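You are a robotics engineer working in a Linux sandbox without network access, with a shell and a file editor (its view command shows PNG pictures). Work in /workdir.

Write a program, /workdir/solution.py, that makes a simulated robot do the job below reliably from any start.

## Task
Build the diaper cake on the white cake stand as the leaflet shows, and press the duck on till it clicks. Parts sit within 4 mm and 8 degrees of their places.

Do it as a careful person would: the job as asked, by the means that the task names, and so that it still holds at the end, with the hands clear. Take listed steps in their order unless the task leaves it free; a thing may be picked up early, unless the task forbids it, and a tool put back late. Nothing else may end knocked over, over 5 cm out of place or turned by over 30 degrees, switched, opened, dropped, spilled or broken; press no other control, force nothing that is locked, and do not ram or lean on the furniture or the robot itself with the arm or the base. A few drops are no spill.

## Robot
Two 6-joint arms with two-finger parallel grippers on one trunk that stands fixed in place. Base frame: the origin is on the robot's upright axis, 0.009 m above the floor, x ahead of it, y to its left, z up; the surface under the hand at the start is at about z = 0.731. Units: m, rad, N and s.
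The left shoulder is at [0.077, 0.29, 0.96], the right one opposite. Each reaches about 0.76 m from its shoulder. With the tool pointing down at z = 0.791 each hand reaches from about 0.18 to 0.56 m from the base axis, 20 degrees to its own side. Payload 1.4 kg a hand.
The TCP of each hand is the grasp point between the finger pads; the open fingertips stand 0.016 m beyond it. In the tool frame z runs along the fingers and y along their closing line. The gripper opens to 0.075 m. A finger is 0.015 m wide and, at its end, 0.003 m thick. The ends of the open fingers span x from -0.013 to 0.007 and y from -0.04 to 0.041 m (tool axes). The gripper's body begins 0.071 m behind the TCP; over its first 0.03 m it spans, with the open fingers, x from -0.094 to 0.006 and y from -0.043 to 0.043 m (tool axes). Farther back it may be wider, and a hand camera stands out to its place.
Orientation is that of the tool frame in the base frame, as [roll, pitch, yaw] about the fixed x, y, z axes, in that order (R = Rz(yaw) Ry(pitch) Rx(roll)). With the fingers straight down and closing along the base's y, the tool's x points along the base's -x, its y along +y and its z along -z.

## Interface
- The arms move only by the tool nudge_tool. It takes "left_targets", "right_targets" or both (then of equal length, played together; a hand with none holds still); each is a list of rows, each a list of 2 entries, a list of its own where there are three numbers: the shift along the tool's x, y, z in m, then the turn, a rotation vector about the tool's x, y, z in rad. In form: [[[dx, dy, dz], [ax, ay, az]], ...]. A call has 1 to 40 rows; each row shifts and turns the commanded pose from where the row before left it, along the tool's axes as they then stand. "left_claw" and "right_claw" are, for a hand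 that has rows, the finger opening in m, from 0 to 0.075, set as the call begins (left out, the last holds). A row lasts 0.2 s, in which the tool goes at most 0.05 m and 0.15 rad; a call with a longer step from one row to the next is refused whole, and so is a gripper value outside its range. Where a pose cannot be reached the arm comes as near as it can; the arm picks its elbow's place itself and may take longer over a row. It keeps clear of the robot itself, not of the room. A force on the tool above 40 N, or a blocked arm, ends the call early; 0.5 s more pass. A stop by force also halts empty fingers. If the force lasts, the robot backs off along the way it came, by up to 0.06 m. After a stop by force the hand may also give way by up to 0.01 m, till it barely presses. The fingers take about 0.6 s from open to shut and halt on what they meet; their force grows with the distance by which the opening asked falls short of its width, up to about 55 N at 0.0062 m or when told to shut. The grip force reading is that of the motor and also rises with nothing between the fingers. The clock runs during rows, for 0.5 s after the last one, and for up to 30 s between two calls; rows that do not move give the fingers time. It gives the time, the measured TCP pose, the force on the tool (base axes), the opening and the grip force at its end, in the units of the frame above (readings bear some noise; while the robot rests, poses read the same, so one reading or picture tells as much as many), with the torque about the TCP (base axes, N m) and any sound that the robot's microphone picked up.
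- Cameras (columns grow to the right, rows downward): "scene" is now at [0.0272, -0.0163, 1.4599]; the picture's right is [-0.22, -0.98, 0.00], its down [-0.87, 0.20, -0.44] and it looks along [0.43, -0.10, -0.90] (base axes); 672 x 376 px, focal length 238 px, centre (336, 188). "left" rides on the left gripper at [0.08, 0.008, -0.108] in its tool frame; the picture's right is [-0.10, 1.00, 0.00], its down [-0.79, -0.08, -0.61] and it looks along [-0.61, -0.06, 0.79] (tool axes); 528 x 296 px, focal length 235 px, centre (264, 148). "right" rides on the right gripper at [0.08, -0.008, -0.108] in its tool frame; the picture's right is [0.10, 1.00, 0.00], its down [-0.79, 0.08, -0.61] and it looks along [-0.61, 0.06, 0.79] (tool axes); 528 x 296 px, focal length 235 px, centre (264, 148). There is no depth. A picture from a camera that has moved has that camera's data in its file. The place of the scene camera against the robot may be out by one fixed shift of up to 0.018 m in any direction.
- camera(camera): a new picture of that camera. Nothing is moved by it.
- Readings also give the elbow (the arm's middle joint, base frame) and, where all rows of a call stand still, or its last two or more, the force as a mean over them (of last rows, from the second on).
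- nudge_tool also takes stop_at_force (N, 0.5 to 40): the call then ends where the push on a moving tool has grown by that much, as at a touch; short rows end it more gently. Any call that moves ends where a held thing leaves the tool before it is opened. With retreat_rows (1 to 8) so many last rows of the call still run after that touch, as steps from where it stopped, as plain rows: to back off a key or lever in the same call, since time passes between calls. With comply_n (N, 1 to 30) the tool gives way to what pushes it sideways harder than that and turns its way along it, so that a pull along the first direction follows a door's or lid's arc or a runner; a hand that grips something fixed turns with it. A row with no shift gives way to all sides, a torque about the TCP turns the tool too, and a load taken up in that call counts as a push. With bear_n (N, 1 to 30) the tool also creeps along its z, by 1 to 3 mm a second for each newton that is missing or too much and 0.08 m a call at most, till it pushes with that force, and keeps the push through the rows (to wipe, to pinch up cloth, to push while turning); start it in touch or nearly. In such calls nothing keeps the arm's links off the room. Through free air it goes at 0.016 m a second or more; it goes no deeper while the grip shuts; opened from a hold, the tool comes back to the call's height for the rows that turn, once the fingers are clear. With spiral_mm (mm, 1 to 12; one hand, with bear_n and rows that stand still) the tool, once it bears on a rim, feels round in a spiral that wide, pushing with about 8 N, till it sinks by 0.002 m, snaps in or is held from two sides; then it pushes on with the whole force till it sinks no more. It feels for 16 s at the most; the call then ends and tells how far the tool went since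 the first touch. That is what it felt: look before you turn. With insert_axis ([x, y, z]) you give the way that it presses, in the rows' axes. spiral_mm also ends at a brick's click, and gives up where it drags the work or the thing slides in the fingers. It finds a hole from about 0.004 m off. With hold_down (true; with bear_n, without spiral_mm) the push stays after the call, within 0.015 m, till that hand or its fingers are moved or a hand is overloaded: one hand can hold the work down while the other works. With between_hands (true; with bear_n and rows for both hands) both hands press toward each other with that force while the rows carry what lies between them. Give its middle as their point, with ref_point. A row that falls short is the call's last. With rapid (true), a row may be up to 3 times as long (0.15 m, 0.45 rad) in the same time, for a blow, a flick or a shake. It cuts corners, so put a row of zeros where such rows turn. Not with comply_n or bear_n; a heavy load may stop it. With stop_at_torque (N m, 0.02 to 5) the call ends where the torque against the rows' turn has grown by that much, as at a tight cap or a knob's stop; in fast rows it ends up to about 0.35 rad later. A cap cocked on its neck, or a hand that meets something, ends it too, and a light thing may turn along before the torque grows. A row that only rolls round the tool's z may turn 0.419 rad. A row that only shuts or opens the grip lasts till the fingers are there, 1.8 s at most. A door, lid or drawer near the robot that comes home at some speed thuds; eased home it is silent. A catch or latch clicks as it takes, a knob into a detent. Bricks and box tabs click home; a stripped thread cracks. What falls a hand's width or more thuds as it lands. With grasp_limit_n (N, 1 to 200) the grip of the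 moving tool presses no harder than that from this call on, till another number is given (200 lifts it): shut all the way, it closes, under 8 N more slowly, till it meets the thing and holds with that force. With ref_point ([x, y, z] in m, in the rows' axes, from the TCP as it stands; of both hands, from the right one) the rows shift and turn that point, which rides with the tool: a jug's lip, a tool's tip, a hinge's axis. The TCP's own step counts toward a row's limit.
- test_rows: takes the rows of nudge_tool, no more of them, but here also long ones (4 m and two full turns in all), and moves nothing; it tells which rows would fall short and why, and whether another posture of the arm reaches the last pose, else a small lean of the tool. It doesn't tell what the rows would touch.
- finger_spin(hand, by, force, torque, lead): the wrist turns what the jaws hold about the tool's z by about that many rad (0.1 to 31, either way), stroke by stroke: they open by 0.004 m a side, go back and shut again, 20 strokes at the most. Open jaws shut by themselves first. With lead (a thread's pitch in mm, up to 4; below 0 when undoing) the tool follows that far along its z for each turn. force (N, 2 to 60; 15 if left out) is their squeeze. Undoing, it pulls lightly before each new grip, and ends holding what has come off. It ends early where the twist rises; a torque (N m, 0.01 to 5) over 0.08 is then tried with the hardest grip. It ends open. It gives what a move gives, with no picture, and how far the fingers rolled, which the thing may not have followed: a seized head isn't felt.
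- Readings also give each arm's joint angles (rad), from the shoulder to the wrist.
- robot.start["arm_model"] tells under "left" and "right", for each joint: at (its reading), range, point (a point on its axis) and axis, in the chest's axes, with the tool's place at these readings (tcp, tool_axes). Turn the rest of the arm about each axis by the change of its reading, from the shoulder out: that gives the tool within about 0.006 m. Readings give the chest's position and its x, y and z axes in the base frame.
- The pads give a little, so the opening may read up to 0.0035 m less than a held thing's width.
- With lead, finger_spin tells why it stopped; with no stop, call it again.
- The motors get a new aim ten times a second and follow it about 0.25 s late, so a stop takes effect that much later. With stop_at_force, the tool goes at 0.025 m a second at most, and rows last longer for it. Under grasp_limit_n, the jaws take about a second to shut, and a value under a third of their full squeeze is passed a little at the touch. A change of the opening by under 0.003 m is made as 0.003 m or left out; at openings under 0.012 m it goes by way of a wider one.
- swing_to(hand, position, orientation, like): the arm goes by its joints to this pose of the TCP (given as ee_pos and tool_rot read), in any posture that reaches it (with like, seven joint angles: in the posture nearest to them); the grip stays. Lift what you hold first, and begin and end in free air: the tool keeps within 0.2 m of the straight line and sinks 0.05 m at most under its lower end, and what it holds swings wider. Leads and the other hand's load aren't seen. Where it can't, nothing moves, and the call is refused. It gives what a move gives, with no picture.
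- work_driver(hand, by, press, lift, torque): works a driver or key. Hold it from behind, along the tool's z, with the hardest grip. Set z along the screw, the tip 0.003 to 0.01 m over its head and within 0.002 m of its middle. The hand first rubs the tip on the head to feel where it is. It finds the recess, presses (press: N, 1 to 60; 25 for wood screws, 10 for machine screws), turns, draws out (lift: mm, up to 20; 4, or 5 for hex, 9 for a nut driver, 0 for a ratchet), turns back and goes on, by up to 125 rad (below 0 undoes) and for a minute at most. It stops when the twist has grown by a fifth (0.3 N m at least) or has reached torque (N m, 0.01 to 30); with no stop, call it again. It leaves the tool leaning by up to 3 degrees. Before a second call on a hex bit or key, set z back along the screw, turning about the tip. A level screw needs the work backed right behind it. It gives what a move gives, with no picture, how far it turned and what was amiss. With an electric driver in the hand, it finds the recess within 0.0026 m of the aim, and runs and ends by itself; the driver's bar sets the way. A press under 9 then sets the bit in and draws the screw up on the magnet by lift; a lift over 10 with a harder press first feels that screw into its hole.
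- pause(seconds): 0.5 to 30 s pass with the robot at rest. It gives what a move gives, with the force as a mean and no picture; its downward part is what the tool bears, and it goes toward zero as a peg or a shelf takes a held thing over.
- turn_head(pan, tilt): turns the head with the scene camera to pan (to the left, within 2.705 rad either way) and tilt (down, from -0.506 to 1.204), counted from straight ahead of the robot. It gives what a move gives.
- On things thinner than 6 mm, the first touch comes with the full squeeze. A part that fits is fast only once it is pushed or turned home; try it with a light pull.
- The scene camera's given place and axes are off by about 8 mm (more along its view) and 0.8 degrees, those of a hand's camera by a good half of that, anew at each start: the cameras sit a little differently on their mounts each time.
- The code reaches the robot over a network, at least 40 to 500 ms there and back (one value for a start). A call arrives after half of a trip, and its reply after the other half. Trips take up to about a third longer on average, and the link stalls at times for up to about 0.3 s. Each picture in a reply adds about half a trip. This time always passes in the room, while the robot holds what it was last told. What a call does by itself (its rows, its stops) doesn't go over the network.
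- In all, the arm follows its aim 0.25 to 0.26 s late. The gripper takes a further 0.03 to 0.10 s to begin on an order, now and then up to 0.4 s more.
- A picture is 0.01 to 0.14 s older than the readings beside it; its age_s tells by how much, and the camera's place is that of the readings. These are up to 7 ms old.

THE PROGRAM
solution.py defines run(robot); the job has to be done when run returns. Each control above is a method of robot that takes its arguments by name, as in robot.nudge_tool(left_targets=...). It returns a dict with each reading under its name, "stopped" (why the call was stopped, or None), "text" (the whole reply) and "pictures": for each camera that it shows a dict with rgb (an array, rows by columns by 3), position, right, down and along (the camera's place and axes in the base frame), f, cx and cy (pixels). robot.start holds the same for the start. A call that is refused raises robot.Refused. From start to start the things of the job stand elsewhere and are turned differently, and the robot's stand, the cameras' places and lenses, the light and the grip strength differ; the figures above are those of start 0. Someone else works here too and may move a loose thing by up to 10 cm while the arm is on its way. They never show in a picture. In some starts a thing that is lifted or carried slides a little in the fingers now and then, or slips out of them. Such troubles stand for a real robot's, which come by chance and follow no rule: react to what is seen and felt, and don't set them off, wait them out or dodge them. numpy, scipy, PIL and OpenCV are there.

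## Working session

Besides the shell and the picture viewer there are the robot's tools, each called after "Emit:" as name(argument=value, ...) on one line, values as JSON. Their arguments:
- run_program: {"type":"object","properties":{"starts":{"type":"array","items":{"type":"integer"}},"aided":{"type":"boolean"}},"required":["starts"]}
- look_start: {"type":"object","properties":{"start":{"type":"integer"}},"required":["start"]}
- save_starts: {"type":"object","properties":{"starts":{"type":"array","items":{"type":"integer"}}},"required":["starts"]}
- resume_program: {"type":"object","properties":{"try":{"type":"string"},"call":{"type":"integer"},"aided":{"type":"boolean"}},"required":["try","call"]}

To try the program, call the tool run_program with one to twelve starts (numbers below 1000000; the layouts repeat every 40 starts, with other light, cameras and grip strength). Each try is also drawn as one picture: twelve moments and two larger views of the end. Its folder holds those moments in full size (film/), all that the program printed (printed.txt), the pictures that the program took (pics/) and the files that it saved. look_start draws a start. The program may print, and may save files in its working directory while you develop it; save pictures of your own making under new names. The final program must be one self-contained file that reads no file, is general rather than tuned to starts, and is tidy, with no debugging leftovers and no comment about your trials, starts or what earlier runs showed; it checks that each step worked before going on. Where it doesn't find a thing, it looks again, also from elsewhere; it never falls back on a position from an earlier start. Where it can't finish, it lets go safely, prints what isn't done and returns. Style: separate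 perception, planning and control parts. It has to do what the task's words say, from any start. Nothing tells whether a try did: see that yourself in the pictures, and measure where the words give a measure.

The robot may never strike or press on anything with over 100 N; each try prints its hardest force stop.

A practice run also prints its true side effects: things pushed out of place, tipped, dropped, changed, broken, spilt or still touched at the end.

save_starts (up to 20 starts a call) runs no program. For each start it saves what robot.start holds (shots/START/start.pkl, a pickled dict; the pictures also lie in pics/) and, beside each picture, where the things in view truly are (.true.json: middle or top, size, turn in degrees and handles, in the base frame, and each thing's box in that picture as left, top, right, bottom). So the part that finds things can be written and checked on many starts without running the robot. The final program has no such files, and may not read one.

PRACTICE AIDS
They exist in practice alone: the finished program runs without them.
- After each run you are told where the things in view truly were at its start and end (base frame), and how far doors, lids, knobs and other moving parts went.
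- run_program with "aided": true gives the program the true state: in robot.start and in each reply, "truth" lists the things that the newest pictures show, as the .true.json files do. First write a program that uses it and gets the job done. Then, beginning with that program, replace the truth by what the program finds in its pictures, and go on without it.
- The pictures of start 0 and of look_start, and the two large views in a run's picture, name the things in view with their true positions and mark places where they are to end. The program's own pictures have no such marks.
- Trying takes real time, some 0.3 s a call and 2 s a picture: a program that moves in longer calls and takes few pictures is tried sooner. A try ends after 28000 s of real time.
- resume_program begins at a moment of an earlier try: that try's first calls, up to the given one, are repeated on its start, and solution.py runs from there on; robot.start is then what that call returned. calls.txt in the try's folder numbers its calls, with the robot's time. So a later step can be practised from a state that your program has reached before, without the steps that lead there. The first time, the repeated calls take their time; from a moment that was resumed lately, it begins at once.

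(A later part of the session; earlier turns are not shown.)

```bash
cd /workdir && cat src/p1_see.py
```

```text
# ======================================================================================
# Perception: one Kalman filter holds the errors of arms and cameras and the parts' poses.
# Each picture corrects it by how far the parts' outlines lie from where they are expected.
# ======================================================================================

def on_table(spread, yaw=0.0):
    """Uncertainty of a pose that can only slide and turn on its support."""
    return np.array([spread, spread, 0, 0, 0, yaw])


def all_ways(spread, angle):
    return np.repeat([spread, angle], 3)


class Belief:
    """Mean and covariance of all small corrections, in slots of six numbers."""

    def __init__(self):
        self.mean, self.cov = np.zeros(0), np.zeros((0, 0))

    def new_slot(self, spread):
        slot = len(self.mean) + np.arange(6)
        self.mean, self.cov = np.pad(self.mean, (0, 6)), np.pad(self.cov, (0, 6))
        self.loosen([slot], spread)
        return slot

    def loosen(self, slots, spread):
        """Allows for one unknown change that all these slots share."""
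        for a in slots:
            for b in slots:
                self.cov[a, b] += np.square(spread)

    def restart(self, slot, spread):
        self.mean[slot] = self.cov[slot] = self.cov[:, slot] = 0
        self.loosen([slot], spread)

    def effect(self, slot, origin, axes=np.eye(3)):
        """The world motion (shift at the world's origin, turn) per unit of each number."""
        motion = np.zeros((6, len(self.mean)))
        motion[:3, slot[:3]] = motion[3:, slot[3:]] = axes
        motion[:3, slot[3:]] = np.cross(origin, axes.T).T
        return motion


class ArmModel:
    """Where an arm truly is, given its readings."""

    def __init__(self, belief, side):
        self.belief, self.side = belief, side
        self.nominal_shoulder = shift(.06, .3 * SIDES[side], .96 - TABLE_HEIGHT)
        self.shoulder_slot = belief.new_slot([.003, .003, .003, .015, .015, 0])
        self.offset_slot = belief.new_slot([.012, .015, .02, .03, .03, .03])
        self.slack_slot = belief.new_slot([.0015, .0007, .0007, .001, .002, .002])
        self.sag_slot = belief.new_slot([0, .006, .006, .01, .01, .01])
        self.tool_slot = belief.new_slot(all_ways(.002, .01))
        self.joints, self.gap = np.zeros(6), WIDE_OPEN
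        self.slack = np.zeros(6)  # from -1 to 1: which way each joint moved last
        self.mount = None  # the hand camera in the tool frame
        self.calibrated = False

    @property
    def shoulder(self):
        return displaced(self.nominal_shoulder, self.belief.mean[self.shoulder_slot])

    @property
    def tool_error(self):
        return displaced(np.eye(4), self.belief.mean[self.tool_slot])

    @property
    def tool(self):
        return self.frames(self.joints, self.slack)[6]

    @staticmethod
    def levers(joints):
        """The lever with which the hand's weight turns each joint."""
        frames = link_frames(joints)
        axes = np.stack([frames[..., i, :3, axis] for i, axis in enumerate(JOINT_AXES)], -2)
        arm = carry(frames[..., 6, :, :], np.array([[-.025, 0, -.09]])) - frames[..., :6, :3, 3]
        return axes[..., Y] * arm[..., X] - axes[..., X] * arm[..., Y]

    def joint_errors(self, joints, slack):
        mean = self.belief.mean
        return mean[self.offset_slot] + mean[self.slack_slot] * slack + mean[self.sag_slot] * self.levers(joints)

    def frames(self, joints, slack=0.0):
        frames = self.shoulder @ link_frames(joints + self.joint_errors(joints, slack))
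        frames[..., 6, :, :] = frames[..., 6, :, :] @ self.tool_error
        return frames

    def solve(self, tool, slack=0.0):
        """The readings at which the tool truly has this pose."""
        joints = solve_joints(inverse(self.shoulder) @ tool @ inverse(self.tool_error))
        return joints - self.joint_errors(joints - self.belief.mean[self.offset_slot], slack)

    def effect(self):
        frames = self.frames(self.joints, self.slack)
        motion = (self.belief.effect(self.shoulder_slot, frames[0, :3, 3])
                  + self.belief.effect(self.tool_slot, frames[6, :3, 3], frames[6, :3, :3]))
        axes = frames[range(6), :3, JOINT_AXES]
        per_joint = np.c_[np.cross(frames[:6, :3, 3], axes), axes].T
        motion[:, self.offset_slot] = per_joint
        motion[:, self.slack_slot] = per_joint * self.slack
        motion[:, self.sag_slot] = per_joint * self.levers(self.joints)
        return motion

    def pieces(self, joints=None):
        """Hand and links as groups of balls in the world."""
        frames = self.frames(self.joints, self.slack) if joints is None else self.frames(joints)
        groups = [(6, balls) for balls in hand_pieces(self.gap)] + list(LINK_BALLS.items())
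        return [np.c_[carry(frames[i], balls[:, :3]), balls[:, 3]] for i, balls in groups]


class Part:
    """A part, with its pose in the world or, while held, in the holder's tool frame."""

    def __init__(self, belief, kind):
        self.belief, self.kind = belief, kind
        self.slot = belief.new_slot(np.zeros(6))
        self.anchor, self.holder = None, None
        self.built = False

    def put(self, pose, spread, holder=None):
        self.anchor, self.holder = pose if holder is None else inverse(holder.tool) @ pose, holder
        self.belief.restart(self.slot, spread)

    @property
    def local(self):
        return displaced(self.anchor @ shift(z=self.kind.height / 2),
                         self.belief.mean[self.slot]) @ shift(z=-self.kind.height / 2)

    @property
    def pose(self):
        return self.local if self.holder is None else self.holder.tool @ self.local

    @property
    def middle(self):
        return (self.pose @ shift(z=self.kind.height / 2))[:3, 3]

    def effect(self):
        if self.holder is None:
            return self.belief.effect(self.slot, self.middle)
        return self.holder.effect() + self.belief.effect(self.slot, self.middle, self.holder.tool[:3, :3])


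def soft_step(value):
    return 0.5 + 0.5 * np.tanh(value / 2)


def sample(image, pixels):
    pixels = pixels.astype(np.float32)
    return cv2.remap(image, pixels[..., 0], pixels[..., 1], cv2.INTER_LINEAR, borderMode=cv2.BORDER_REPLICATE)


def classify(rgb):
    """How much each pixel looks like wood, white, blue and yellow. The table sets the colour balance."""
    red, green, blue = cv2.split(cv2.GaussianBlur(rgb, (0, 0), .7))
    warmth, tint = (red - blue) / (red + blue + 10), (green - red) / (green + red + 10)
    table = (warmth > .12) & (tint < -.05) & (abs(warmth + 2 * tint - .04) < .1) & (red > 70)
    if table.mean() > .03:
        warmth, tint = warmth + .225 - np.median(warmth[table]), tint - .095 - np.median(tint[table])
    warm = soft_step((warmth - tint - .18) / .025)
    cold = soft_step((tint - warmth - .2) / .03) * soft_step((blue - 55) / 6)
    yellow = warm * soft_step((warmth + 2 * tint - .17) / .015)
    white = (1 - warm) * (1 - cold) * soft_step((green - 70) / 8)
    return np.dstack([warm - yellow, white, cold, yellow]).astype(np.float32)


class View:
    """A picture, its camera and how much each pixel looks like each of the parts' colours."""

    def __init__(self, picture, name=None):
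        self.name, self.rgb = name, picture['rgb'].astype(np.float32)
        self.size = np.array(self.rgb.shape[1::-1])
        self.focal, self.centre = picture['f'], np.array([picture['cx'] - .5, picture['cy'] - .5])
        axes = Rotation.from_matrix(np.transpose([picture['right'], picture['down'], picture['along']]))
        self.pose = self.told_pose = shift(z=-TABLE_HEIGHT) @ make_pose(picture['position'], axes)
        self.colours = classify(self.rgb)
        self.hidden = np.zeros(self.rgb.shape[:2], np.uint8)

    @property
    def eye(self):
        return self.pose[:3, 3]

    def depth(self, points):
        return (points - self.eye) @ self.pose[:3, Z]

    def project(self, points):
        local = (points - self.eye) @ self.pose[:3, :3]
        return self.focal * local[..., :2] / np.maximum(local[..., 2:], 1e-3) + self.centre

    def rays(self, pixels):
        return np.c_[(pixels - self.centre) / self.focal, np.ones(len(pixels))] @ self.pose[:3, :3].T

    def index(self, pixels):
        whole = np.clip(np.rint(pixels), 0, self.size - 1).astype(int)
        return whole[..., 1], whole[..., 0]

    def shows(self, pixels):
        return self.hidden[self.index(pixels)] == 0

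    def hide(self, pieces):
        """Marks the border, and what the convex groups of balls cover, as not to be used."""
        self.hidden[:] = 1
        self.hidden[4:-4, 4:-4] = 0
        for balls in pieces:
            balls = balls[self.depth(balls[:, :3]) > balls[:, 3] + .01]
            if len(balls):
                sight = balls[:, :3] - self.eye
                across = np.cross(sight[:, None], circle(1, 0, round_angles(12)) @ self.pose[:3, :3].T)
                rims = balls[:, None, :3] + across * (balls[:, 3:] / length(across))[..., None]
                pixels = np.clip(self.project(rims.reshape(-1, 3)), -9000, 9000).astype(np.int32)
                cv2.fillConvexPoly(self.hidden, cv2.convexHull(pixels), 1)
        self.hidden = cv2.dilate(self.hidden, np.ones((5, 5), np.uint8))


def cast_rays(eye, rays, shapes):
    """Depth and colour of the first of the shapes (kind, pose) that each ray meets."""
    depth, colours = np.full(len(rays), 9.0), np.full(len(rays), WOOD)
    unit = rays / length(rays)[:, None]

    def meet(chosen, entry, met, colour):
        met = met & (entry > 0) & (entry < depth[chosen])
        depth[chosen[met]], colours[chosen[met]] = entry[met], colour

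    for kind, pose in shapes:
        middle = pose[:3, 3] + pose[:3, Z] * kind.height / 2 - eye
        chosen = np.flatnonzero(middle @ middle - (unit @ middle) ** 2 < (kind.size + .002) ** 2)
        start, way = (eye - pose[:3, 3]) @ pose[:3, :3], rays[chosen] @ pose[:3, :3] + 1e-12
        flat = way[:, X] ** 2 + way[:, Y] ** 2
        closest = -(way[:, :2] @ start[:2]) / flat
        miss = start[:2] @ start[:2] - closest ** 2 * flat
        for inner, outer, bottom, top, colour in kind.tubes:
            bore, half = np.sqrt(np.maximum(np.square([[inner], [outer]]) - miss, 0) / flat)
            ends = (np.array([[bottom], [top]]) - start[Z]) / way[:, Z]
            entry = np.maximum(closest - half, ends.min(0))
            entry = np.where(abs(entry - closest) < bore, closest + bore, entry)
            meet(chosen, entry, entry < np.minimum(closest + half, ends.max(0)), colour)
        for frame, half, colour in kind.eggs:
            origin, along = (start - frame[:3, 3]) @ frame[:3, :3] / half, way @ frame[:3, :3] / half
            a, b = np.sum(along ** 2, 1), along @ origin
            root = b * b - a * (origin @ origin - 1)
            meet(chosen, (-b - np.sqrt(abs(root))) / a, root > 0, colour)
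    return depth, colours


def outline(kind, eye, spacing):
    """Points and tangents, in the part's frame, of its rims and of its contours from the eye."""
    points, tangents = [], []
    for inner, outer, bottom, top, _ in kind.tubes:
        for radius, z in grid([inner, outer] if inner else [outer], [bottom, top]):
            angles = round_angles(int(2 * np.pi * radius / spacing) + 6)
            points.append(circle(radius, z, angles))
            tangents.append(circle(1, 0, angles + np.pi / 2))
        if length(eye[:2]) > outer:
            heights = np.linspace(bottom, top, int((top - bottom) / spacing) + 3)[1:-1]
            for sign in (1, -1):
                points.append(circle(outer, heights, heading(eye) + sign * np.arccos(outer / length(eye[:2]))))
                tangents.append(np.tile([0, 0, 1.], (len(heights), 1)))
    for frame, half, _ in kind.eggs:
        toward = (eye - frame[:3, 3]) @ frame[:3, :3] / half
        far = max(length(toward), 1.01)
        plane = np.linalg.svd(toward[None])[2][[1, 2, 0]]
        angles = round_angles(int(2 * np.pi * half.max() / spacing) + 6)
        points.append(carry(frame, (circle(np.sqrt(1 - far ** -2), 0, angles) @ plane + toward / far ** 2) * half))
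        tangents.append((circle(1, 0, angles + np.pi / 2) @ plane * half / half.max()) @ frame[:3, :3].T)
    return np.vstack(points), np.vstack(tangents)


class Edges:
    """The edges that a view should show of the shapes, and where it does show them."""

    def __init__(self, view, shapes):
        points, tangents, owner = [], [], []
        for i, (kind, pose) in enumerate(shapes):
            eye = (view.eye - pose[:3, 3]) @ pose[:3, :3]
            spacing = np.clip(3 * length(eye - [0, 0, kind.height / 2]) / view.focal, .002, .006)
            local, along = outline(kind, eye, spacing)
            points.append(carry(pose, local))
            tangents.append(along @ pose[:3, :3].T)
            owner.append(np.full(len(local), i))
        points, tangents, owner = np.vstack(points), np.vstack(tangents), np.concatenate(owner)
        pixels, depth = view.project(points), view.depth(points)
        along = view.project(points + 1e-4 * tangents) - pixels
        normals = along[:, ::-1] * [1, -1] / (length(along)[:, None] + 1e-12)
        keep = np.flatnonzero((depth > .03) & view.shows(pixels))
        beside = pixels[keep, None] + np.array([[-1.8], [-.08], [.08], [1.8]]) * normals[keep, None]
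        met, colours = (a.reshape(-1, 4) for a in cast_rays(view.eye, view.rays(beside.reshape(-1, 2)), shapes))
        clean = (colours[:, 0] == colours[:, 1]) & (colours[:, 2] == colours[:, 3]) & (colours != VAGUE).all(1)
        met, colours = met[:, 1:3], colours[:, 1:3]
        clean &= (abs(met.min(1) - depth[keep]) < .005) & ((colours[:, 0] != colours[:, 1]) | (np.ptp(met, axis=1) > .015))
        keep, colours = keep[clean], np.where(colours == TAN, WOOD, colours)[clean]
        self.view, self.owner, self.points, self.depth = view, owner[keep], points[keep], depth[keep]
        self.pixels, self.normals, self.colours = pixels[keep], normals[keep], colours
        self.front = met[clean].argmin(1)
        self.bold = colours[:, 0] != colours[:, 1]

    def across(self, image, offsets):
        return sample(image, self.pixels[:, None] + offsets[..., None] * self.normals[:, None])

    def find(self, reach):
        """How far along its normal each edge is seen, in pixels, and whether it is seen at all."""
        rows, widest = np.arange(len(self.pixels)), np.ceil(np.max(reach))
        offsets = np.arange(-widest - 2.5, widest + 2.6, .5)

        def sides(profile, lags):
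            return [sum(profile[:, 5 + sign * k:len(offsets) - 5 + sign * k] for k in lags) / len(lags)
                    for sign in (-1, 1)]

        before, after = sides(self.across(self.view.colours, offsets), (2, 3, 4, 5))
        first, second = self.colours.T
        change = ((before - after)[rows, :, first] + (after - before)[rows, :, second]) / 2
        own = np.where(self.front[:, None] == 0, before[rows, :, first], after[rows, :, second])
        step = length(np.subtract(*sides(self.across(self.view.rgb, offsets), (1, 2, 3))))
        score = change + .5 * own * step / (step + 30) * np.where(self.bold, .4, 1)[:, None]
        relative = offsets[5:-5] / np.reshape(reach, (-1, 1))
        best = np.where(abs(relative) <= 1, score * (1 - .3 * relative ** 2), -1).argmax(1)
        found, fine = offsets[5:-5][best], np.arange(-3, 3.1, .25)
        between = (fine[1:] + fine[:-1]) / 2
        for _ in range(2):
            profile = self.across(self.view.rgb, found[:, None] + fine)
            contrast = profile[:, -9:-4].mean(1) - profile[:, 4:9].mean(1)
            slope = np.maximum(np.einsum('nkc,nc->nk', np.diff(profile, axis=1), contrast), 0)
            weight = slope ** 2 * np.exp(-(between / 2) ** 4)
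            found = found + weight @ between / (weight.sum(1) + 1e-9)
        return found, score[rows, best] > np.where(self.bold, .25, .19)

    def gradient(self):
        """Pixels that each edge moves along its normal per unit of world motion of its part."""
        view = self.view
        slant = np.sum(self.normals * (self.pixels - view.centre), 1) / view.focal
        pull = (view.focal / self.depth)[:, None] * np.c_[self.normals, -slant] @ view.pose[:3, :3].T
        return np.c_[pull, np.cross(self.points, pull)]


def fit_outlines(belief, view, camera, parts, limit):
    """Corrects the belief by one view. camera() gives the camera's pose and its effect matrix.
    Returns, for each part, how many of its edges were expected and the share that was there."""
    prior, spread = belief.mean.copy(), belief.cov
    roughness = np.array([part.kind.roughness for part in parts])
    for narrowing in (1, .7, .45, .25, .12, .05, 0):
        view.pose, camera_effect = camera()
        edges = Edges(view, [(part.kind, part.pose) for part in parts])
        if len(edges.owner) < 5:
            belief.mean = prior
            return {part: (0, 0.0) for part in parts}
        gradient, slopes = edges.gradient(), np.zeros((len(edges.owner), len(prior)))
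        for i in np.unique(edges.owner):
            slopes[edges.owner == i] = gradient[edges.owner == i] @ (parts[i].effect() - camera_effect)
        noise = np.hypot(.3, roughness[edges.owner] * view.focal / edges.depth)
        doubt = narrowing * np.minimum(3 * np.sqrt(abs(np.sum(slopes @ spread * slopes, 1))), limit)
        offsets, seen = edges.find(np.maximum(doubt, 1.5 + 1.5 * noise))
        crowd = 1 + np.bincount(edges.owner, seen)[edges.owner] / 25
        trust = seen * np.where(edges.bold, 1, .5 / (1 + (doubt / 4) ** 2)) / (crowd * (noise ** 2 + (doubt / 8) ** 2))
        before, left = belief.mean, offsets
        for softness in (2, 1.4, 1, 1):
            weight = trust / (1 + (left / (softness * np.maximum(2 * noise, .4 * doubt))) ** 2) ** 2
            weighted = slopes.T * weight
            cov = np.linalg.solve(np.eye(len(prior)) + spread @ (weighted @ slopes), spread)
            belief.mean = prior + cov @ (weighted @ (offsets + slopes @ (before - prior)))
            left = offsets - slopes @ (belief.mean - before)
        if doubt.max() < 2.5:
            break
    belief.cov, view.pose = (cov + cov.T) / 2, camera()[0]
    expected = np.bincount(edges.owner, edges.bold, len(parts))
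    matched = np.bincount(edges.owner, edges.bold & seen & (abs(left) < .6 + 2 * noise), len(parts))
    return {part: (int(n), hits / max(n, 1)) for part, n, hits in zip(parts, expected, matched)}


def rough_turn(view, shapes):
    """The turn of the camera, in its own axes, that best lays the outlines on the picture."""
    edges = Edges(view, shapes)
    pixels, normals, (first, second) = edges.pixels[edges.bold], edges.normals[edges.bold], edges.colours[edges.bold].T
    rays = view.rays(np.r_[pixels - 3 * normals, pixels + 3 * normals]) @ view.pose[:3, :3]
    right, wrong = np.r_[first, second], np.r_[second, first]
    turns = grid(np.arange(-.15, .151, .015), np.arange(-.15, .151, .015), np.arange(-.1, .11, .05))
    scores = []
    for matrix in Rotation.from_rotvec(turns).as_matrix():
        row, column = view.index(view.project(view.eye + rays @ matrix @ view.pose[:3, :3].T))
        scores.append(np.sum((view.colours[row, column, right] - view.colours[row, column, wrong])
                             * (view.hidden[row, column] == 0)))
    return turns[np.argmax(scores)]


FINGER_CONTOUR = np.array([[6.5, 23.3, -55.3], [7.5, 19.5, -46], [7.2, 6.2, -14], [7.1, 1.6, 13],
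                           [4.5, .2, 16], [-9, 0, 13.4], [-57.3, 2.3, -43.8]]) / 1000


def finger_contour(gap):
    """Points and tangents of the fingers' contour as the hand's own camera sees it."""
    points, tangents = [], []
    for sign in (1, -1):
        corners = (FINGER_CONTOUR + [0, gap / 2, 0]) * [1, sign, 1]
        for start, end, count in zip(corners, corners[1:], (6, 14, 6, 1, 3, 10)[:6 if gap > .03 else 4]):
            points.append(start + (.05 + .9 * (np.arange(count)[:, None] + .5) / count) * (end - start))
            tangents.append(np.tile(sign * (end - start), (count, 1)))
    return np.vstack(points), np.vstack(tangents)


def fit_mount(told, shots):
    """The hand camera's true pose in the tool frame, from (view, finger gap) pairs."""
    scale, step = all_ways(.0035, .005), np.zeros(6)
    contours = [finger_contour(gap) for _, gap in shots]

    def project(view, points, at):
        view.pose = displaced(told, at * scale)
        return view.project(points)

    for reach in (24, 14, 8, 5, 3):
        matches = []
        for (view, _), (points, tangents) in zip(shots, contours):
            pixels = project(view, points, step)
            along = project(view, points + 1e-3 * tangents, step) - pixels
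            normals = along[:, ::-1] * [-1, 1] / length(along)[:, None]
            offsets = np.arange(-reach - 2, reach + 2.1, .25)
            grey = sample(view.rgb.mean(2), pixels[:, None] + offsets[:, None] * normals[:, None])
            rise = np.maximum(grey[:, 12:-4] - grey[:, 4:-12], 0) * soft_step((85 - grey[:, :-16]) / 10)
            weight = rise ** 2 * (abs(np.arange(rise.shape[1]) - rise.argmax(1)[:, None]) < 8)
            found = pixels + normals * (weight @ offsets[8:-8] / (weight.sum(1) + 1e-9))[:, None]
            matches.append((view, points, found, normals * (rise.max(1) > 15)[:, None]))

        def misfit(at):
            return np.concatenate([np.sum((project(v, p, at) - f) * n, 1) / .4 for v, p, f, n in matches] + [at])

        step = least_squares(misfit, step, loss='soft_l1', f_scale=max(1, reach / 3)).x
    return displaced(told, step * scale)
```

```bash
cd /workdir && cat src/p2_world.py
```

```text
def templates(kind):
    """For each way the kind rests on the table: its pose there, the yaws to try (counted from the
    line of sight), groups of points with the colour that they show, and groups just outside it."""
    whole, near = round_angles(16), np.pi + np.linspace(-1, 1, 7)
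    if kind is STAND:
        inside = [(circle(.09, PLATE_TOP, whole[2:-1]), WHITE), (circle(.05, DISC_TOP, near), WHITE),
                  (grid([0], [-.014, 0, .014], [.025, .045]), WOOD)]
        return [(np.eye(4), [0], inside, np.split(circle(.114, PLATE_TOP / 2, whole), 2))]
    if kind in RINGS:
        radius = kind.tubes[-1][1]
        inside = [(np.vstack([circle(radius, z, near) for z in (.016, .03)]), BLUE),
                  (circle(radius - .003, .035, near + np.pi), WHITE)]
        outside = np.vstack([circle(kind.radius + .01, 0, near), circle(radius + .012, kind.height, near + np.pi)])
        return [(np.eye(4), [0], inside, [outside, circle(kind.radius + .01, .01, whole[[4, 5, 11, 12]])])]
    if kind is DUCK:
        inside = [(grid([-.015, 0, .015], [0], [.031]), YELLOW), (grid([.008, .016], [0], [.054]), YELLOW),
                  (grid([-.006, 0, .006], [.005], [.003]), BLUE)]
        outside = np.array([[x, 0, z] for x, z in ((.025, .002), (-.025, .002), (0, -.016), (.042, .03),
                                                   (-.044, .025), (-.016, .064), (.014, .078))])
        return [(DUCK_LYING, round_angles(24), inside, [outside, outside])]
    colour = kind.tubes[0][4]
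    upright = (np.eye(4), [0], [(np.vstack([circle(.018, z, near[1::2]) for z in (.01, .022)]), colour),
                                (np.vstack([grid([0], [-.013, .013], [.066, .08]), [[.013, 0, .083]]]), colour)],
               [np.vstack([grid([0], [y], [0, .03, .06, .08]), [[.02, y * .7, .085], [.03, 0, .085]]])
                for y in (-.028, .028)] + [circle(.03, 0, near[::3])])
    lying = (ROLL_LYING, round_angles(24)[:12], [(grid([0], [-.012, .012], [z, z + .022]), colour) for z in (.008, .055)],
             [grid([0], [y], [.01, .042, .075]) for y in (-.036, .036)]
             + [grid([0], [-.014, .014], [z]) for z in (-.024, .109)])
    return [upright, lying]


def detect(view, kind, spots, known):
    """The best (score, pose) of a part of this kind on the table near these spots, with the
    pixels of the known shapes left out."""
    usable = (view.hidden == 0) & ~covered(view, known)

    def likeness(poses, points, colour, unseen):
        row, column = view.index(view.project(carry(poses, points)))
        return np.where(usable[row, column], view.colours[row, column, colour], unseen).mean(1)

    def scores(places, rest, inside, outside):
        poses = shift(places[:, X], places[:, Y]) @ turn(Z, heading(places[:, :2] - view.eye[:2]) + places[:, 2]) @ rest
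        return np.prod([likeness(poses, points, colour, .25) for points, colour in inside]
                       + [(.25 + .75 * likeness(poses, points, WOOD, .7)
                           - .25 * likeness(poses, points, inside[0][1], 0)).clip(0) ** .5 for points in outside], 0), poses

    best = (0.0, None)
    for rest, yaws, inside, outside in templates(kind):
        if len(yaws) > 1:
            row, column = view.index(view.project(np.c_[spots, np.full(len(spots), ROLL_RADIUS)]))
            spots = spots[usable[row, column] & (view.colours[row, column, inside[0][1]] > .5)]
        if len(spots):
            places = np.c_[np.repeat(spots, len(yaws), 0), np.tile(yaws, len(spots))]
            places = places[np.argsort(-scores(places, rest, inside, outside)[0])[:30]]
            fine = np.linspace(-.004, .004, 5)
            total, poses = scores((places[:, None] + grid(fine, fine, [0])).reshape(-1, 3), rest, inside, outside)
            top = total.argmax()
            if total[top] * (.65 if rest is ROLL_LYING else 1) > best[0]:
                alike = (total > .93 * total[top]) & (length((poses - poses[top]).reshape(-1, 16)) < .03)
                poses[top, :3, 3] = poses[alike, :3, 3].mean(0)
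                best = (total[top], poses[top])
    return best


def covered(view, shapes):
    """Which pixels the shapes cover, each taken as its convex pieces."""
    mask = np.zeros(view.hidden.shape, np.uint8)
    for kind, pose in shapes:
        clouds = [np.vstack([circle(outer, z, round_angles(24)) for z in (bottom, top)])
                  for _, outer, bottom, top, _ in kind.tubes]
        ball = grid(*[[-1, -.35, .35, 1]] * 3)
        clouds += [carry(frame, ball / length(ball)[:, None] * half) for frame, half, _ in kind.eggs]
        for cloud in clouds:
            if view.depth(carry(pose, cloud)).min() > .02:
                cv2.fillConvexPoly(mask, cv2.convexHull(np.rint(view.project(carry(pose, cloud))).astype(np.int32)), 1)
    return cv2.dilate(mask, np.ones((3, 3), np.uint8)) > 0


class Room:
    """The table and all that is not a part, as the scene camera sees them."""
    CELL = 0.01
    LOW, HIGH = np.array([-.2, -1, 0]), np.array([1.1, 1, .7])
    CLUTTER_HEIGHT = 0.28

    def __init__(self, view):
        self.view = view
        self.wood = cv2.morphologyEx((view.colours[..., WOOD] > .6).astype(np.uint8), cv2.MORPH_OPEN, np.ones((3, 3)))
        _, labels, stats, _ = cv2.connectedComponentsWithStats(self.wood)
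        large = (labels > 0) & (stats[labels, cv2.CC_STAT_AREA] > 1500)
        hull = cv2.fillConvexPoly(np.zeros_like(self.wood), cv2.convexHull(np.argwhere(large)[:, ::-1].astype(np.int32)), 1)
        self.axes = [np.arange(low, high, self.CELL) for low, high in zip(self.LOW, self.HIGH)]
        self.floor = grid(*self.axes[:2], [0]).reshape(len(self.axes[X]), -1, 3)
        self.table = hull[view.index(view.project(self.floor))] > 0
        self.table &= (abs(view.project(self.floor) - view.centre) < view.centre).all(-1)
        self.spots = self.floor[self.table][:, :2]
        self.field = self.free = None

    def map_clutter(self, shapes):
        """Takes whatever on the table is neither wood nor a part to be as tall as the view allows."""
        view = self.view
        strange = (self.wood == 0) & (view.hidden == 0) & ~ndimage.binary_dilation(covered(view, shapes), iterations=2)
        strange = ndimage.binary_closing(ndimage.binary_opening(strange, np.ones((5, 5))), np.ones((9, 9)))
        cells = grid(*self.axes).reshape(self.floor.shape[:2] + (-1, 3))
        solid = np.logical_and.accumulate(strange[view.index(view.project(cells))], 2)
        x, y, z = np.moveaxis(cells, -1, 0)
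        solid &= self.table[..., None] & (z < self.CLUTTER_HEIGHT)
        solid |= (x < .145) & (abs(y) < .47) & (z < .89 - TABLE_HEIGHT)  # the robot's shelf
        solid |= np.hypot(x + .02, y) < .1  # its mast
        self.field = ndimage.distance_transform_edt(~solid, self.CELL).astype(np.float32) - self.CELL / 2
        seen = view.shows(view.project(self.floor))
        self.free = ndimage.distance_transform_edt(self.table & seen & ~solid[..., 0], self.CELL)[self.table]

    def distance(self, points):
        cell = np.clip(np.rint((points - self.LOW) / self.CELL).astype(int), 0, np.array(self.field.shape) - 1)
        return self.field[cell[..., X], cell[..., Y], cell[..., Z]]


class World:
    """What is known about the arms and the parts, and the looking that keeps it up to date."""

    def __init__(self, robot):
        self.robot, self.belief = robot, Belief()
        self.arms = {side: ArmModel(self.belief, side) for side in SIDES}
        self.head_slot = self.belief.new_slot(all_ways(.012, .012))
        self.belief.loosen([self.head_slot] + [arm.shoulder_slot for arm in self.arms.values()], [0, 0, .007, 0, 0, 0])
        self.parts, self.room = [], None
        self.read(robot.start)
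        for side, arm in self.arms.items():
            tool = arm.nominal_shoulder @ link_frames(arm.joints)[6]
            arm.mount = inverse(tool) @ View(robot.start['pictures'][side]).pose

    def read(self, reply):
        for side, arm in self.arms.items():
            tool = make_pose(reply[side + '_ee_pos'], Rotation.from_euler('xyz', reply[side + '_tool_rot']))
            arm.joints = solve_joints(inverse(arm.nominal_shoulder) @ shift(z=-TABLE_HEIGHT) @ tool)
            arm.gap = reply[side + '_finger_gap']

    def of(self, kind):
        return [part for part in self.parts if part.kind is kind]

    def shapes(self, without=()):
        return [(part.kind, part.pose) for part in self.parts if part not in without]

    def camera(self, view):
        """The true pose of the view's camera, and how the belief moves it."""
        if view.name in self.arms:
            arm = self.arms[view.name]
            return arm.tool @ arm.mount, arm.effect()
        pose = displaced(view.told_pose, self.belief.mean[self.head_slot])
        return pose, self.belief.effect(self.head_slot, pose[:3, 3])

    def picture(self, name):
        view = View(self.robot.camera(camera=name)['pictures'][name], name)
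        view.pose = self.camera(view)[0]
        view.hide([piece + [0, 0, 0, .0003 if arm.side == name else .002 if arm.calibrated else .012]
                   for arm in self.arms.values() for piece in arm.pieces()[:3 if arm.side == name else None]])
        return view

    def fit(self, view, limit=18):
        return fit_outlines(self.belief, view, lambda: self.camera(view), self.parts, limit)

    def survey(self):
        view = self.picture('scene')
        self.room = Room(view)
        for kind in KINDS:
            for _ in range(kind.count):
                score, pose = detect(view, kind, self.room.spots, self.shapes())
                if score > .45:
                    self.parts.append(Part(self.belief, kind))
                    self.parts[-1].put(pose, on_table(.03, .3 * (kind is DUCK)))
                    self.parts[-1].score = score
        self.fit(view, 3)
        self.room.map_clutter(self.shapes())

    def look(self, name):
        view = self.picture(name)
        if name in self.arms and not self.arms[name].calibrated:
            turning, cov = self.arms[name].effect()[3:], self.belief.cov
            gain = cov @ turning.T @ np.linalg.inv(turning @ cov @ turning.T + np.eye(3) * .01 ** 2)
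            self.belief.mean += gain @ view.pose[:3, :3] @ rough_turn(view, self.shapes())
            self.arms[name].calibrated = True
        return view, self.fit(view)
```

```bash
cd /workdir && cat src/p3_plan.py src/p4_control.py dbg.py e3.py
```

```text
# ======================================================================================
# Planning: clearances, paths, viewpoints, grasps and the order of moves
# ======================================================================================

TURNS = round_angles(36)  # the ways round in which grasps and set-downs are tried
TRAVEL_MARGIN = 0.022
TRAVEL_FLOOR = 0.088  # no loose thing on the table is taller


def park_joints(side):
    return np.array([1.05 * SIDES[side], -.4, 1.9, 1.1, 0, 0])


def part_balls(kind):
    """A carried part as balls in its own frame."""
    if kind in RINGS:
        rim = np.vstack([circle(kind.radius - .006, z, round_angles(24)) for z in (.008, .036)])
        floor = np.vstack([circle(radius, .008, round_angles(12)) for radius in (.02, .038)])
        centres = np.vstack([rim, floor])
        return np.c_[centres, np.full(len(centres), .01)]
    if kind is DUCK:
        return np.array([[0, 0, .011, .016], [0, 0, .038, .033]])
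    return ball_row((0, 0, .017), (0, 0, .068), .023, 4)


class Space:
    """The room that one arm has, as things stand."""

    def __init__(self, world, model, without=(), with_other_arm=False, with_load=False):
        self.model, self.room = model, world.room
        self.shapes = [(part.kind, part.pose) for part in world.parts
                       if part not in without and part.holder is not model]
        self.other = np.zeros((0, 4))
        if with_other_arm:
            self.other = coarse_balls(next(arm for arm in world.arms.values() if arm is not model))
        self.load = [np.c_[carry(part.local, balls[:, :3]), balls[:, 3]] for part in world.parts
                     if with_load and part.holder is model for balls in [part_balls(part.kind)]]

    def balls(self, joints, gap):
        hand = np.vstack(hand_pieces(self.model.gap if gap is None else gap))
        hand[:, 3] += np.interp(hand[:, Z], (-.07, -.005), (.003, 0))  # less sure away from the tips
        groups = [(6, np.vstack([hand] + self.load))] + list(LINK_BALLS.items())
        frames = self.model.frames(joints).astype(np.float32)
        return (np.hstack([carry(frames[:, i], balls[:, :3].astype(np.float32)) for i, balls in groups]),
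                np.concatenate([balls[:, 3] for _, balls in groups]).astype(np.float32))

    def clearance(self, joints, gap=None, floor=0.0, enough=0.04):
        """The least distance between the arm and anything else, for each row of joint angles."""
        if len(joints) > 1500:
            return np.concatenate([self.clearance(half, gap, floor, enough) for half in np.array_split(joints, 2)])
        centres, radii = self.balls(joints, gap)
        least = np.minimum((np.minimum(centres[..., Z] - floor, self.room.distance(centres) - .004) - radii).min(1), enough)
        low, high = (centres - radii[:, None]).min(1), (centres + radii[:, None]).max(1)
        for kind, pose in self.shapes:
            corners = carry(pose, grid([-1, 1], [-1, 1], [0, 1]) * [kind.radius, kind.radius, kind.height])
            near = np.flatnonzero((np.maximum(corners.min(0) - high, low - corners.max(0)) < least[:, None]).all(1))
            if len(near):
                local = carry(inverse(pose).astype(np.float32), centres[near])
                least[near] = np.minimum(least[near], (kind.distance(local) - radii).min(1))
        for ball in self.other.astype(np.float32):
            near = np.flatnonzero((np.maximum(ball[:3] - high, low - ball[:3]) < least[:, None] + ball[3]).all(1))
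            if len(near):
                least[near] = np.minimum(least[near], (length(centres[near] - ball[:3]) - radii).min(1) - ball[3])
        return np.where(joint_room(joints) > -.04, least, -1)

    def way_out(self, joints):
        """Short straight moves from a tight place to where the arm can travel."""
        steps = np.vstack([[0, 0, .03], circle(.018, .026, round_angles(8)), circle(.022, .004, round_angles(8))])
        path = [joints]
        for _ in range(8):
            here, above_floor = (self.clearance(path[-1][None], floor=floor)[0] for floor in (0, TRAVEL_FLOOR))
            if above_floor >= TRAVEL_MARGIN:
                break
            ends = self.model.solve(shift(*steps.T) @ self.model.frames(path[-1])[6])
            middles, clear = self.clearance((ends + path[-1]) / 2), self.clearance(ends)
            safe = (joint_room(ends) > 0) & (np.minimum(middles, clear) > min(here - .0007, .012))
            if not safe.any():
                break
            gain = clear + 2 * self.clearance(ends, floor=TRAVEL_FLOOR) + .3 * steps[:, Z]
            path.append(ends[np.where(safe, gain, -9).argmax()])
        return path

    def path(self, goal):
        """Corners of a free path from where the arm is to the goal, or None."""
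        if self.clearance(goal[None])[0] < -.002:
            return None
        first, last = self.way_out(self.model.joints), self.way_out(goal)
        ends = np.array([first[-1], last[-1]])
        floor = min(TRAVEL_FLOOR, min(self.clearance(ends, floor=1.0)) + 1.0 - TRAVEL_MARGIN)
        margin = min(TRAVEL_MARGIN, min(self.clearance(ends, floor=floor))) - .003
        if margin < .002:
            return None

        def free(a, b):
            count = int(abs(a - b) @ [.6, .6, .45, .3, .2, .1] / .02) + 2
            return self.clearance(np.linspace(a, b, count), floor=floor, enough=.03).min() >= margin

        if free(*ends):
            return first[1:] + last[::-1]
        random = np.random.default_rng(0)
        mix = random.dirichlet([1, 1, .6], 240) @ np.vstack([ends, np.r_[ends[:, 0].mean(), -.3, 1.4, 1, 0, 0]])
        nodes = mix + random.normal(size=mix.shape) * random.uniform(.05, .45, (len(mix), 1))
        nodes = np.vstack([ends, nodes[(joint_room(nodes) > .05) & (self.clearance(nodes, floor=floor) > .03)]])
        costs = length((nodes[:, None] - nodes) * [1, 1, .8, .5, .4, .25]) + .1
        costs[0, 1] = costs[1, 0] = 0
        checked = set()
        for _ in range(400):
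            before = csgraph.dijkstra(costs, indices=1, return_predecessors=True)[1]
            if before[0] < 0:
                break
            route = [0]
            while route[-1] != 1:
                route.append(before[route[-1]])
            for a, b in zip(route, route[1:]):
                if (a, b) not in checked and not free(nodes[a], nodes[b]):
                    costs[a, b] = costs[b, a] = 0
                    break
                checked.add((a, b))
            else:
                return first[1:] + list(nodes[route[1:-1]]) + last[::-1]
        return None

    def rate(self, tools, gap, tightest=0.001):
        """The cost of passing through the tool poses along the first axis; infinite if it can't be."""
        joints = self.model.solve(tools)
        room = joint_room(joints).min(0)
        able = room > .015
        clear = np.full(room.shape, -1.0)
        clear[able] = 0.012
        for stage in joints[::-1]:
            if able.any():
                clear[able] = np.minimum(clear[able], self.clearance(stage[able], gap, enough=.012))
                able &= clear > tightest
        cost = (2 * np.exp(-np.maximum(room, 0) / .12) + 4 * np.exp(-np.maximum(clear - tightest, 0) / .003)
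                + .12 * np.sum(joints[-1][..., 4:] ** 2, -1))
        return np.where(able, cost, np.inf)


def coarse_balls(model, joints=None):
    """An arm as a few large balls in the world."""
    frames = model.frames(model.joints if joints is None else joints)
    hand = np.array([[-.01, -.03, -.01, .034], [-.01, .03, -.01, .034], [-.02, 0, -.065, .07],
                     [-.06, 0, -.08, .062], [.07, 0, -.118, .036], [-.044, 0, -.165, .055]])
    return np.vstack([np.c_[carry(frames[i], balls[:, :3]), balls[:, 3] + .012]
                      for i, balls in [(6, hand)] + list(LINK_BALLS.items())])


def viewpoints(world, model, target, side=None, height=50 * DEG, distance=0.24, worker=None):
    """Joint angles, best first, from which the hand camera sees the target point.
    side is the wanted compass direction from the target; worker, balls to see past and keep off."""
    target = np.asarray(target)
    compass, slope, far, aside, over = grid(round_angles(24), np.arange(15, 90, 12) * DEG, np.arange(.17, .5, .05),
                                            [-.4, 0, .4], [.1, .3]).T
    eyes = target + circle(far * np.cos(slope), far * np.sin(slope), compass)
    level = np.arctan2(-model.mount[X, Z], model.mount[Z, Z])
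    tools = (shift(*eyes.T) @ pointing(compass + np.pi + aside / np.maximum(np.cos(slope), .3), np.pi / 2 - slope + over - level)
             @ shift(*-model.mount[:3, 3]))
    joints = model.solve(tools)
    cost = (((slope - height) / .4) ** 2 + (np.log(far / distance) / .35) ** 2 + abs(aside) * np.where(over < .2, 8, 2.5)
            + np.exp(-joint_room(joints) / .15) + .12 * length(joints - model.joints))
    if side is not None:
        cost += (wrap(compass - side) / .5) ** 2
    order = np.flatnonzero(joint_room(joints) > .04)
    order = order[np.argsort(cost[order])]
    space = Space(world, model, with_load=True)
    if worker is not None:
        space.other = worker
        sights = target + (eyes[order] - target)[:, None] * np.linspace(.45, 1, 6)[:, None]
        order = order[(length(sights[:, :, None] - worker[:, :3]) > worker[:, 3] - .01).all((1, 2))]
    for batch in np.array_split(order, len(order) // 100 + 1):
        yield from joints[batch][space.clearance(joints[batch], WIDE_OPEN, TRAVEL_FLOOR) > .03]


def bite(pitch, depth):
    """Tool pose, from the top of an upright thing, with the fingertips that far down it and centred."""
    corners = np.array([[.0072, 0, -.055], [.0072, 0, .014], [.0045, 0, .016], [-.009, 0, .0134], [-.057, 0, -.044]])
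    rim = carry(pointing(0, pitch), np.vstack([np.linspace(a, b, 80) for a, b in zip(corners, corners[1:])]))
    height = -depth - rim[:, Z].min()
    sunk = rim[rim[:, Z] + height < 0, X]
    return shift(-(sunk.min() + sunk.max()) / 2, 0, height) @ pointing(0, pitch)


# ======================================================================================
# Control: friction makes each joint trail its aim, so the aim leads by what was last needed.
# ======================================================================================

class Arm:
    PLAY = np.array([.004, .012, .011, .008, .007, .006])
    ROW_SHIFT, ROW_TURN, MOST_ROWS = 0.048, 0.145, 32

    def __init__(self, world, side):
        self.world, self.side, self.model = world, side, world.arms[side]
        self.aim, self.wanted = self.model.joints.copy(), self.model.joints.copy()
        self.way = np.ones(6, int)  # the way that each joint was last driven
        self.lead = np.array([0 * self.PLAY, self.PLAY, -self.PLAY])  # by way, then by joint
        self.reply = world.robot.start

    @staticmethod
    def steps(path):
        tools = link_frames(np.asarray(path))[:, 6]
        moves = inverse(tools[:-1]) @ tools[1:]
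        return np.stack([moves[:, :3, 3], rotation_vector(moves)], 1)

    def row_counts(self, path):
        return (length(self.steps(path)) / [self.ROW_SHIFT, self.ROW_TURN]).max(1)

    def send(self, aims, claw=None, rest=0, **options):
        """Drives the aim through these joint angles. Tells whether the call ran to its end."""
        path = [self.aim]
        for aim in aims:
            count = int(1.1 * self.row_counts([path[-1], aim])[0]) + 1
            path += list(np.linspace(path[-1], aim, count + 1)[1:])
        path += [path[-1]] * rest
        if claw is not None:
            options[self.side + '_claw'] = float(np.clip(claw, 0, WIDE_OPEN))
        for first in range(0, len(path) - 1, self.MOST_ROWS):
            stretch = path[first:first + self.MOST_ROWS + 1]
            options[self.side + '_targets'] = self.steps(stretch).round(7).tolist()
            self.reply = self.world.robot.nudge_tool(**options)
            self.world.read(self.reply)
            self.aim = stretch[-1]
            if self.reply['stopped'] or any('out of reach' in key for key in self.reply):
                self.aim = self.wanted = self.model.joints.copy()
                return False
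        return True

    def drive(self, path, free=True, **options):
        """Takes the joints through these angles, one row each. In free air it learns the leads."""
        aims, turning_point = [], self.model.joints
        moved = np.zeros(6, bool)
        for joints in path:
            going = abs(joints - turning_point) > .003
            self.way = np.where(going, np.sign(joints - turning_point), self.way).astype(int)
            turning_point, moved = np.where(going, joints, turning_point), moved | going
            aims.append(np.where(moved, joints + self.lead[self.way, range(6)], self.aim))
        self.wanted = np.array(path[-1])
        done = self.send(np.clip(aims, JOINT_LOW - .005, JOINT_HIGH + .005), **options)
        self.model.slack = self.way.astype(float)
        if done and free:
            self.lead[self.way, range(6)] += .6 * moved * np.clip(self.wanted - self.model.joints, -.02, .02)
        return done

    def follow(self, corners, pace=1.0, **options):
        """Goes along straight lines in joint space, easing in and out."""
        corners = np.vstack([self.model.joints, corners])
        dense = np.vstack([corners[:1]] + [np.linspace(a, b, 9)[1:] for a, b in zip(corners, corners[1:])])
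        covered_rows = np.r_[0, np.cumsum(self.row_counts(dense) + 1e-9)]
        count = int(covered_rows[-1] / (.8 * pace)) + 3
        speeds = np.minimum(np.minimum(np.arange(count), np.arange(count)[::-1]) + .7, 2.5)
        marks = np.cumsum(speeds) / speeds.sum() * covered_rows[-1]
        return self.drive(np.transpose([np.interp(marks, covered_rows, column) for column in dense.T]), **options)
import pickle, time, traceback
np.set_printoptions(precision=4, suppress=True, linewidth=200)
class Recorder:
    def __init__(self, robot):
        self.r = robot; self.start = robot.start; self.Refused = robot.Refused; self.log = []
    def __getattr__(self, name):
        def call(**kw):
            out = getattr(self.r, name)(**kw)
            self.log.append((name, kw, out))
            return out
        return call
    def save(self):
        pickle.dump((self.start, self.log), open('log.pkl', 'wb'))
def begin(robot):
    w = World(robot); A = {h: Arm(w, h) for h in SIDES}
    for h, a in A.items():
        a.follow([[a.model.joints[0], .1, 1.6, 1.3, 0, 0]], claw=0., rest=3); sh = [(w.picture(h), a.model.gap)]
        a.send([], claw=.075, rest=4); sh += [(w.picture(h), a.model.gap)]; a.model.mount = fit_mount(a.model.mount, sh)
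        a.follow([park_joints(h)])
    w.survey()
    for h, a in A.items():
        sw = heading(w.of(STAND)[0].pose[:3, 3] - a.model.shoulder[:3, 3]); S = SIDES[h]
        for q in ([sw + S * .25, .1, 1.55, 1.45, 0, 0], [sw + S * .7, .3, 1.4, 1.45, 0, S * 1.1]):
            a.follow([q], rest=1); w.look(h)
        a.follow([park_joints(h)])
    return w, A
def travel(w, a, q, **kw):
    p = Space(w, a.model, with_other_arm=True, with_load=True).path(q)
    if p is None: return False
    a.follow(p, rest=1, **kw); return True
def run(robot):
    robot = Recorder(robot); out = []
    try:
        w, A = begin(robot)
        for h, a in A.items():
            todo = [(w.of(BAND if h == 'left' else TIER)[0].middle, az, (45 + 15 * (i % 2)) * DEG, .2) for i, az in enumerate(round_angles(8))]
            todo += [(w.of(STAND)[0].pose[:3, 3] + [0, 0, z], None, e * DEG, .18) for z, e in ((.04, 35), (.04, 60), (.17, 15), (.17, 40))]
            if h == 'right': todo += [(w.of(DUCK)[0].middle, az, (35 + 40 * (i % 2)) * DEG, .17) for i, az in enumerate(round_angles(9))]
            for t, az, el, d in todo:
                for i, q in zip(range(5), viewpoints(w, a.model, t, az, el, d)):
                    if travel(w, a, q): break
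                else: print('no path'); continue
                v, sup = w.look(h); out.append((len(robot.log) - 1, v.pose, v.hidden))
            travel(w, a, park_joints(h))
    except Exception: traceback.print_exc()
    pickle.dump((out, [(p.kind.name, p.pose) for p in w.parts]), open('out.pkl', 'wb')); robot.save()
```

```bash
cd /workdir; cat tools.py; cat tab2.py
```

```text
from core import *
import pickle,time,sys,mont
np.set_printoptions(precision=2,suppress=True,linewidth=200)
def draw(v,shapes,k=2,flip=None):
    im=v.rgb[...,::-1].copy();im[v.hidden>0]*=[1,.8,1]
    im=cv2.resize(im.astype(np.uint8),None,fx=k,fy=k,interpolation=cv2.INTER_CUBIC);E=Edges(v,shapes)
    if len(E.owner):
      t,ok=E.find(np.full(len(E.owner),2.5))
      for u,g,b in zip(E.pixels,ok&(abs(t)<1.3),E.bold): cv2.circle(im,tuple(np.round((u+.5)*k-.5).astype(int)),1,((0,200,0) if b else (255,150,0)) if g else (0,0,255),-1)
    return im if v.name=='scene' else im[::-1,::-1].copy()
def truth_of(log,T=None):
    T={} if T is None else T
    for n,kw,o in log:
        for t in o.get('truth') or []: T[t['name'],tuple(t['centre'])]=t
    return list(T.values())
def compare(w,T):
    A=[];B=[]
    for p in w.parts:
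        c=np.array([t['centre'][:2] for t in T if t['name']==p.kind.name]);A.append(p.middle[:2]);B.append(c[length(c-A[-1]).argmin()])
    A,B=np.array(A)@[1,1j],np.array(B)@[1,1j];k=np.array([p.kind is not DUCK for p in w.parts])&(abs(A-B)<.06)
    a,b=A-A[k].mean(),B-B[k].mean();r=np.vdot(a[k],b[k])/np.vdot(a[k],a[k]);return abs(a*r-b)*1e3,abs(r)
class Replay:
    def __init__(s,f): s.start,s.log=pickle.load(open(f,'rb'))
    def camera(s,camera): return s.cur
def replay_cal(s,run='010'):
    R=Replay(f'runs/{run}_start{s}/log.pkl');w=World(R);T=truth_of(R.log);shots={h:[] for h in SIDES};V=[]
    for n,kw,o in R.log:
        if n=='nudge_tool':
            w.read(o);h='left' if 'left_targets' in kw else 'right';w.arms[h].slack=o['slack'];continue
        R.cur=o;c=kw['camera']
        if c=='scene': w.survey();V.append(w.room.view)
        elif not w.parts:
            shots[c].append((View(o['pictures'][c]),w.arms[c].gap))
            if len(shots[c])==2: w.arms[c].mount=fit_mount(w.arms[c].mount,shots[c])
        else: V.append(w.look(c)[0])
    return w,V,T
KN={k.name:k for k in KINDS}
def closeups(s,run='012'):
    R=Replay(f'runs/{run}_start{s}/log.pkl');out,P=pickle.load(open(f'runs/{run}_start{s}/out.pkl','rb'));V=[]
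    for i,pose,hid in out:
        c=R.log[i][1]['camera'];v=View(R.log[i][2]['pictures'][c],c);v.pose=pose;v.hidden=hid;V.append(v)
    return V,[(KN[n],p) for n,p in P],truth_of(R.log)
def crop(v,c,r,n,im=None,k=1):
    u=(v.project(np.array(c))+.5)*k-.5;r=r*v.focal/v.depth(np.array(c))*k;im=v.rgb[...,::-1] if im is None else im[::-1,::-1]
    return cv2.warpAffine(im.astype(np.float32),np.array([[-2*r/n,0,u[0]+r],[0,-2*r/n,u[1]+r]]),(n,n),flags=cv2.INTER_CUBIC|cv2.WARP_INVERSE_MAP).clip(0,255).astype(np.uint8)
import json,pickle,numpy as np
def things(s):
    T={}
    for c in ['scene','left','right']:
        for t in json.load(open(f'shots/{s}/pics/000_{c}.true.json'))['things']:
            T[(t['name'],tuple(t['centre']))]=t
    return list(T.values())
if __name__=='__main__':
  B=np.array([[.06,.3],[.06,-.3]])
  for s in range(40):
    T=things(s);o=f'{s:2d}'
    for n in ['cake stand','ribbon band','cake tier','duck topper']:
        t=[t for t in T if t['name']==n]
        if not t: o+=' | -';continue
        t=t[0];r=np.linalg.norm(B-t['centre'][:2],axis=1)
        o+=f" | {r[0]:.2f} {r[1]:.2f} {t['yaw']:4.0f}" if n=='cake stand' else f" | {'LR'[r.argmin()]} {r.min():.2f} {t['yaw']:4.0f}"
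    rr=[np.linalg.norm(B-t['centre'][:2],axis=1).min() for t in T if 'roll' in t['name']]
    o+=f' | {min(rr):.2f} {max(rr):.2f} n{len(rr)}'+str([t['yaw'] for t in T if 'diaper cake leaflet' in t['name']])+str(set(t['tilt'] for t in T if 'spool' not in t['name']))
    print(o)
```

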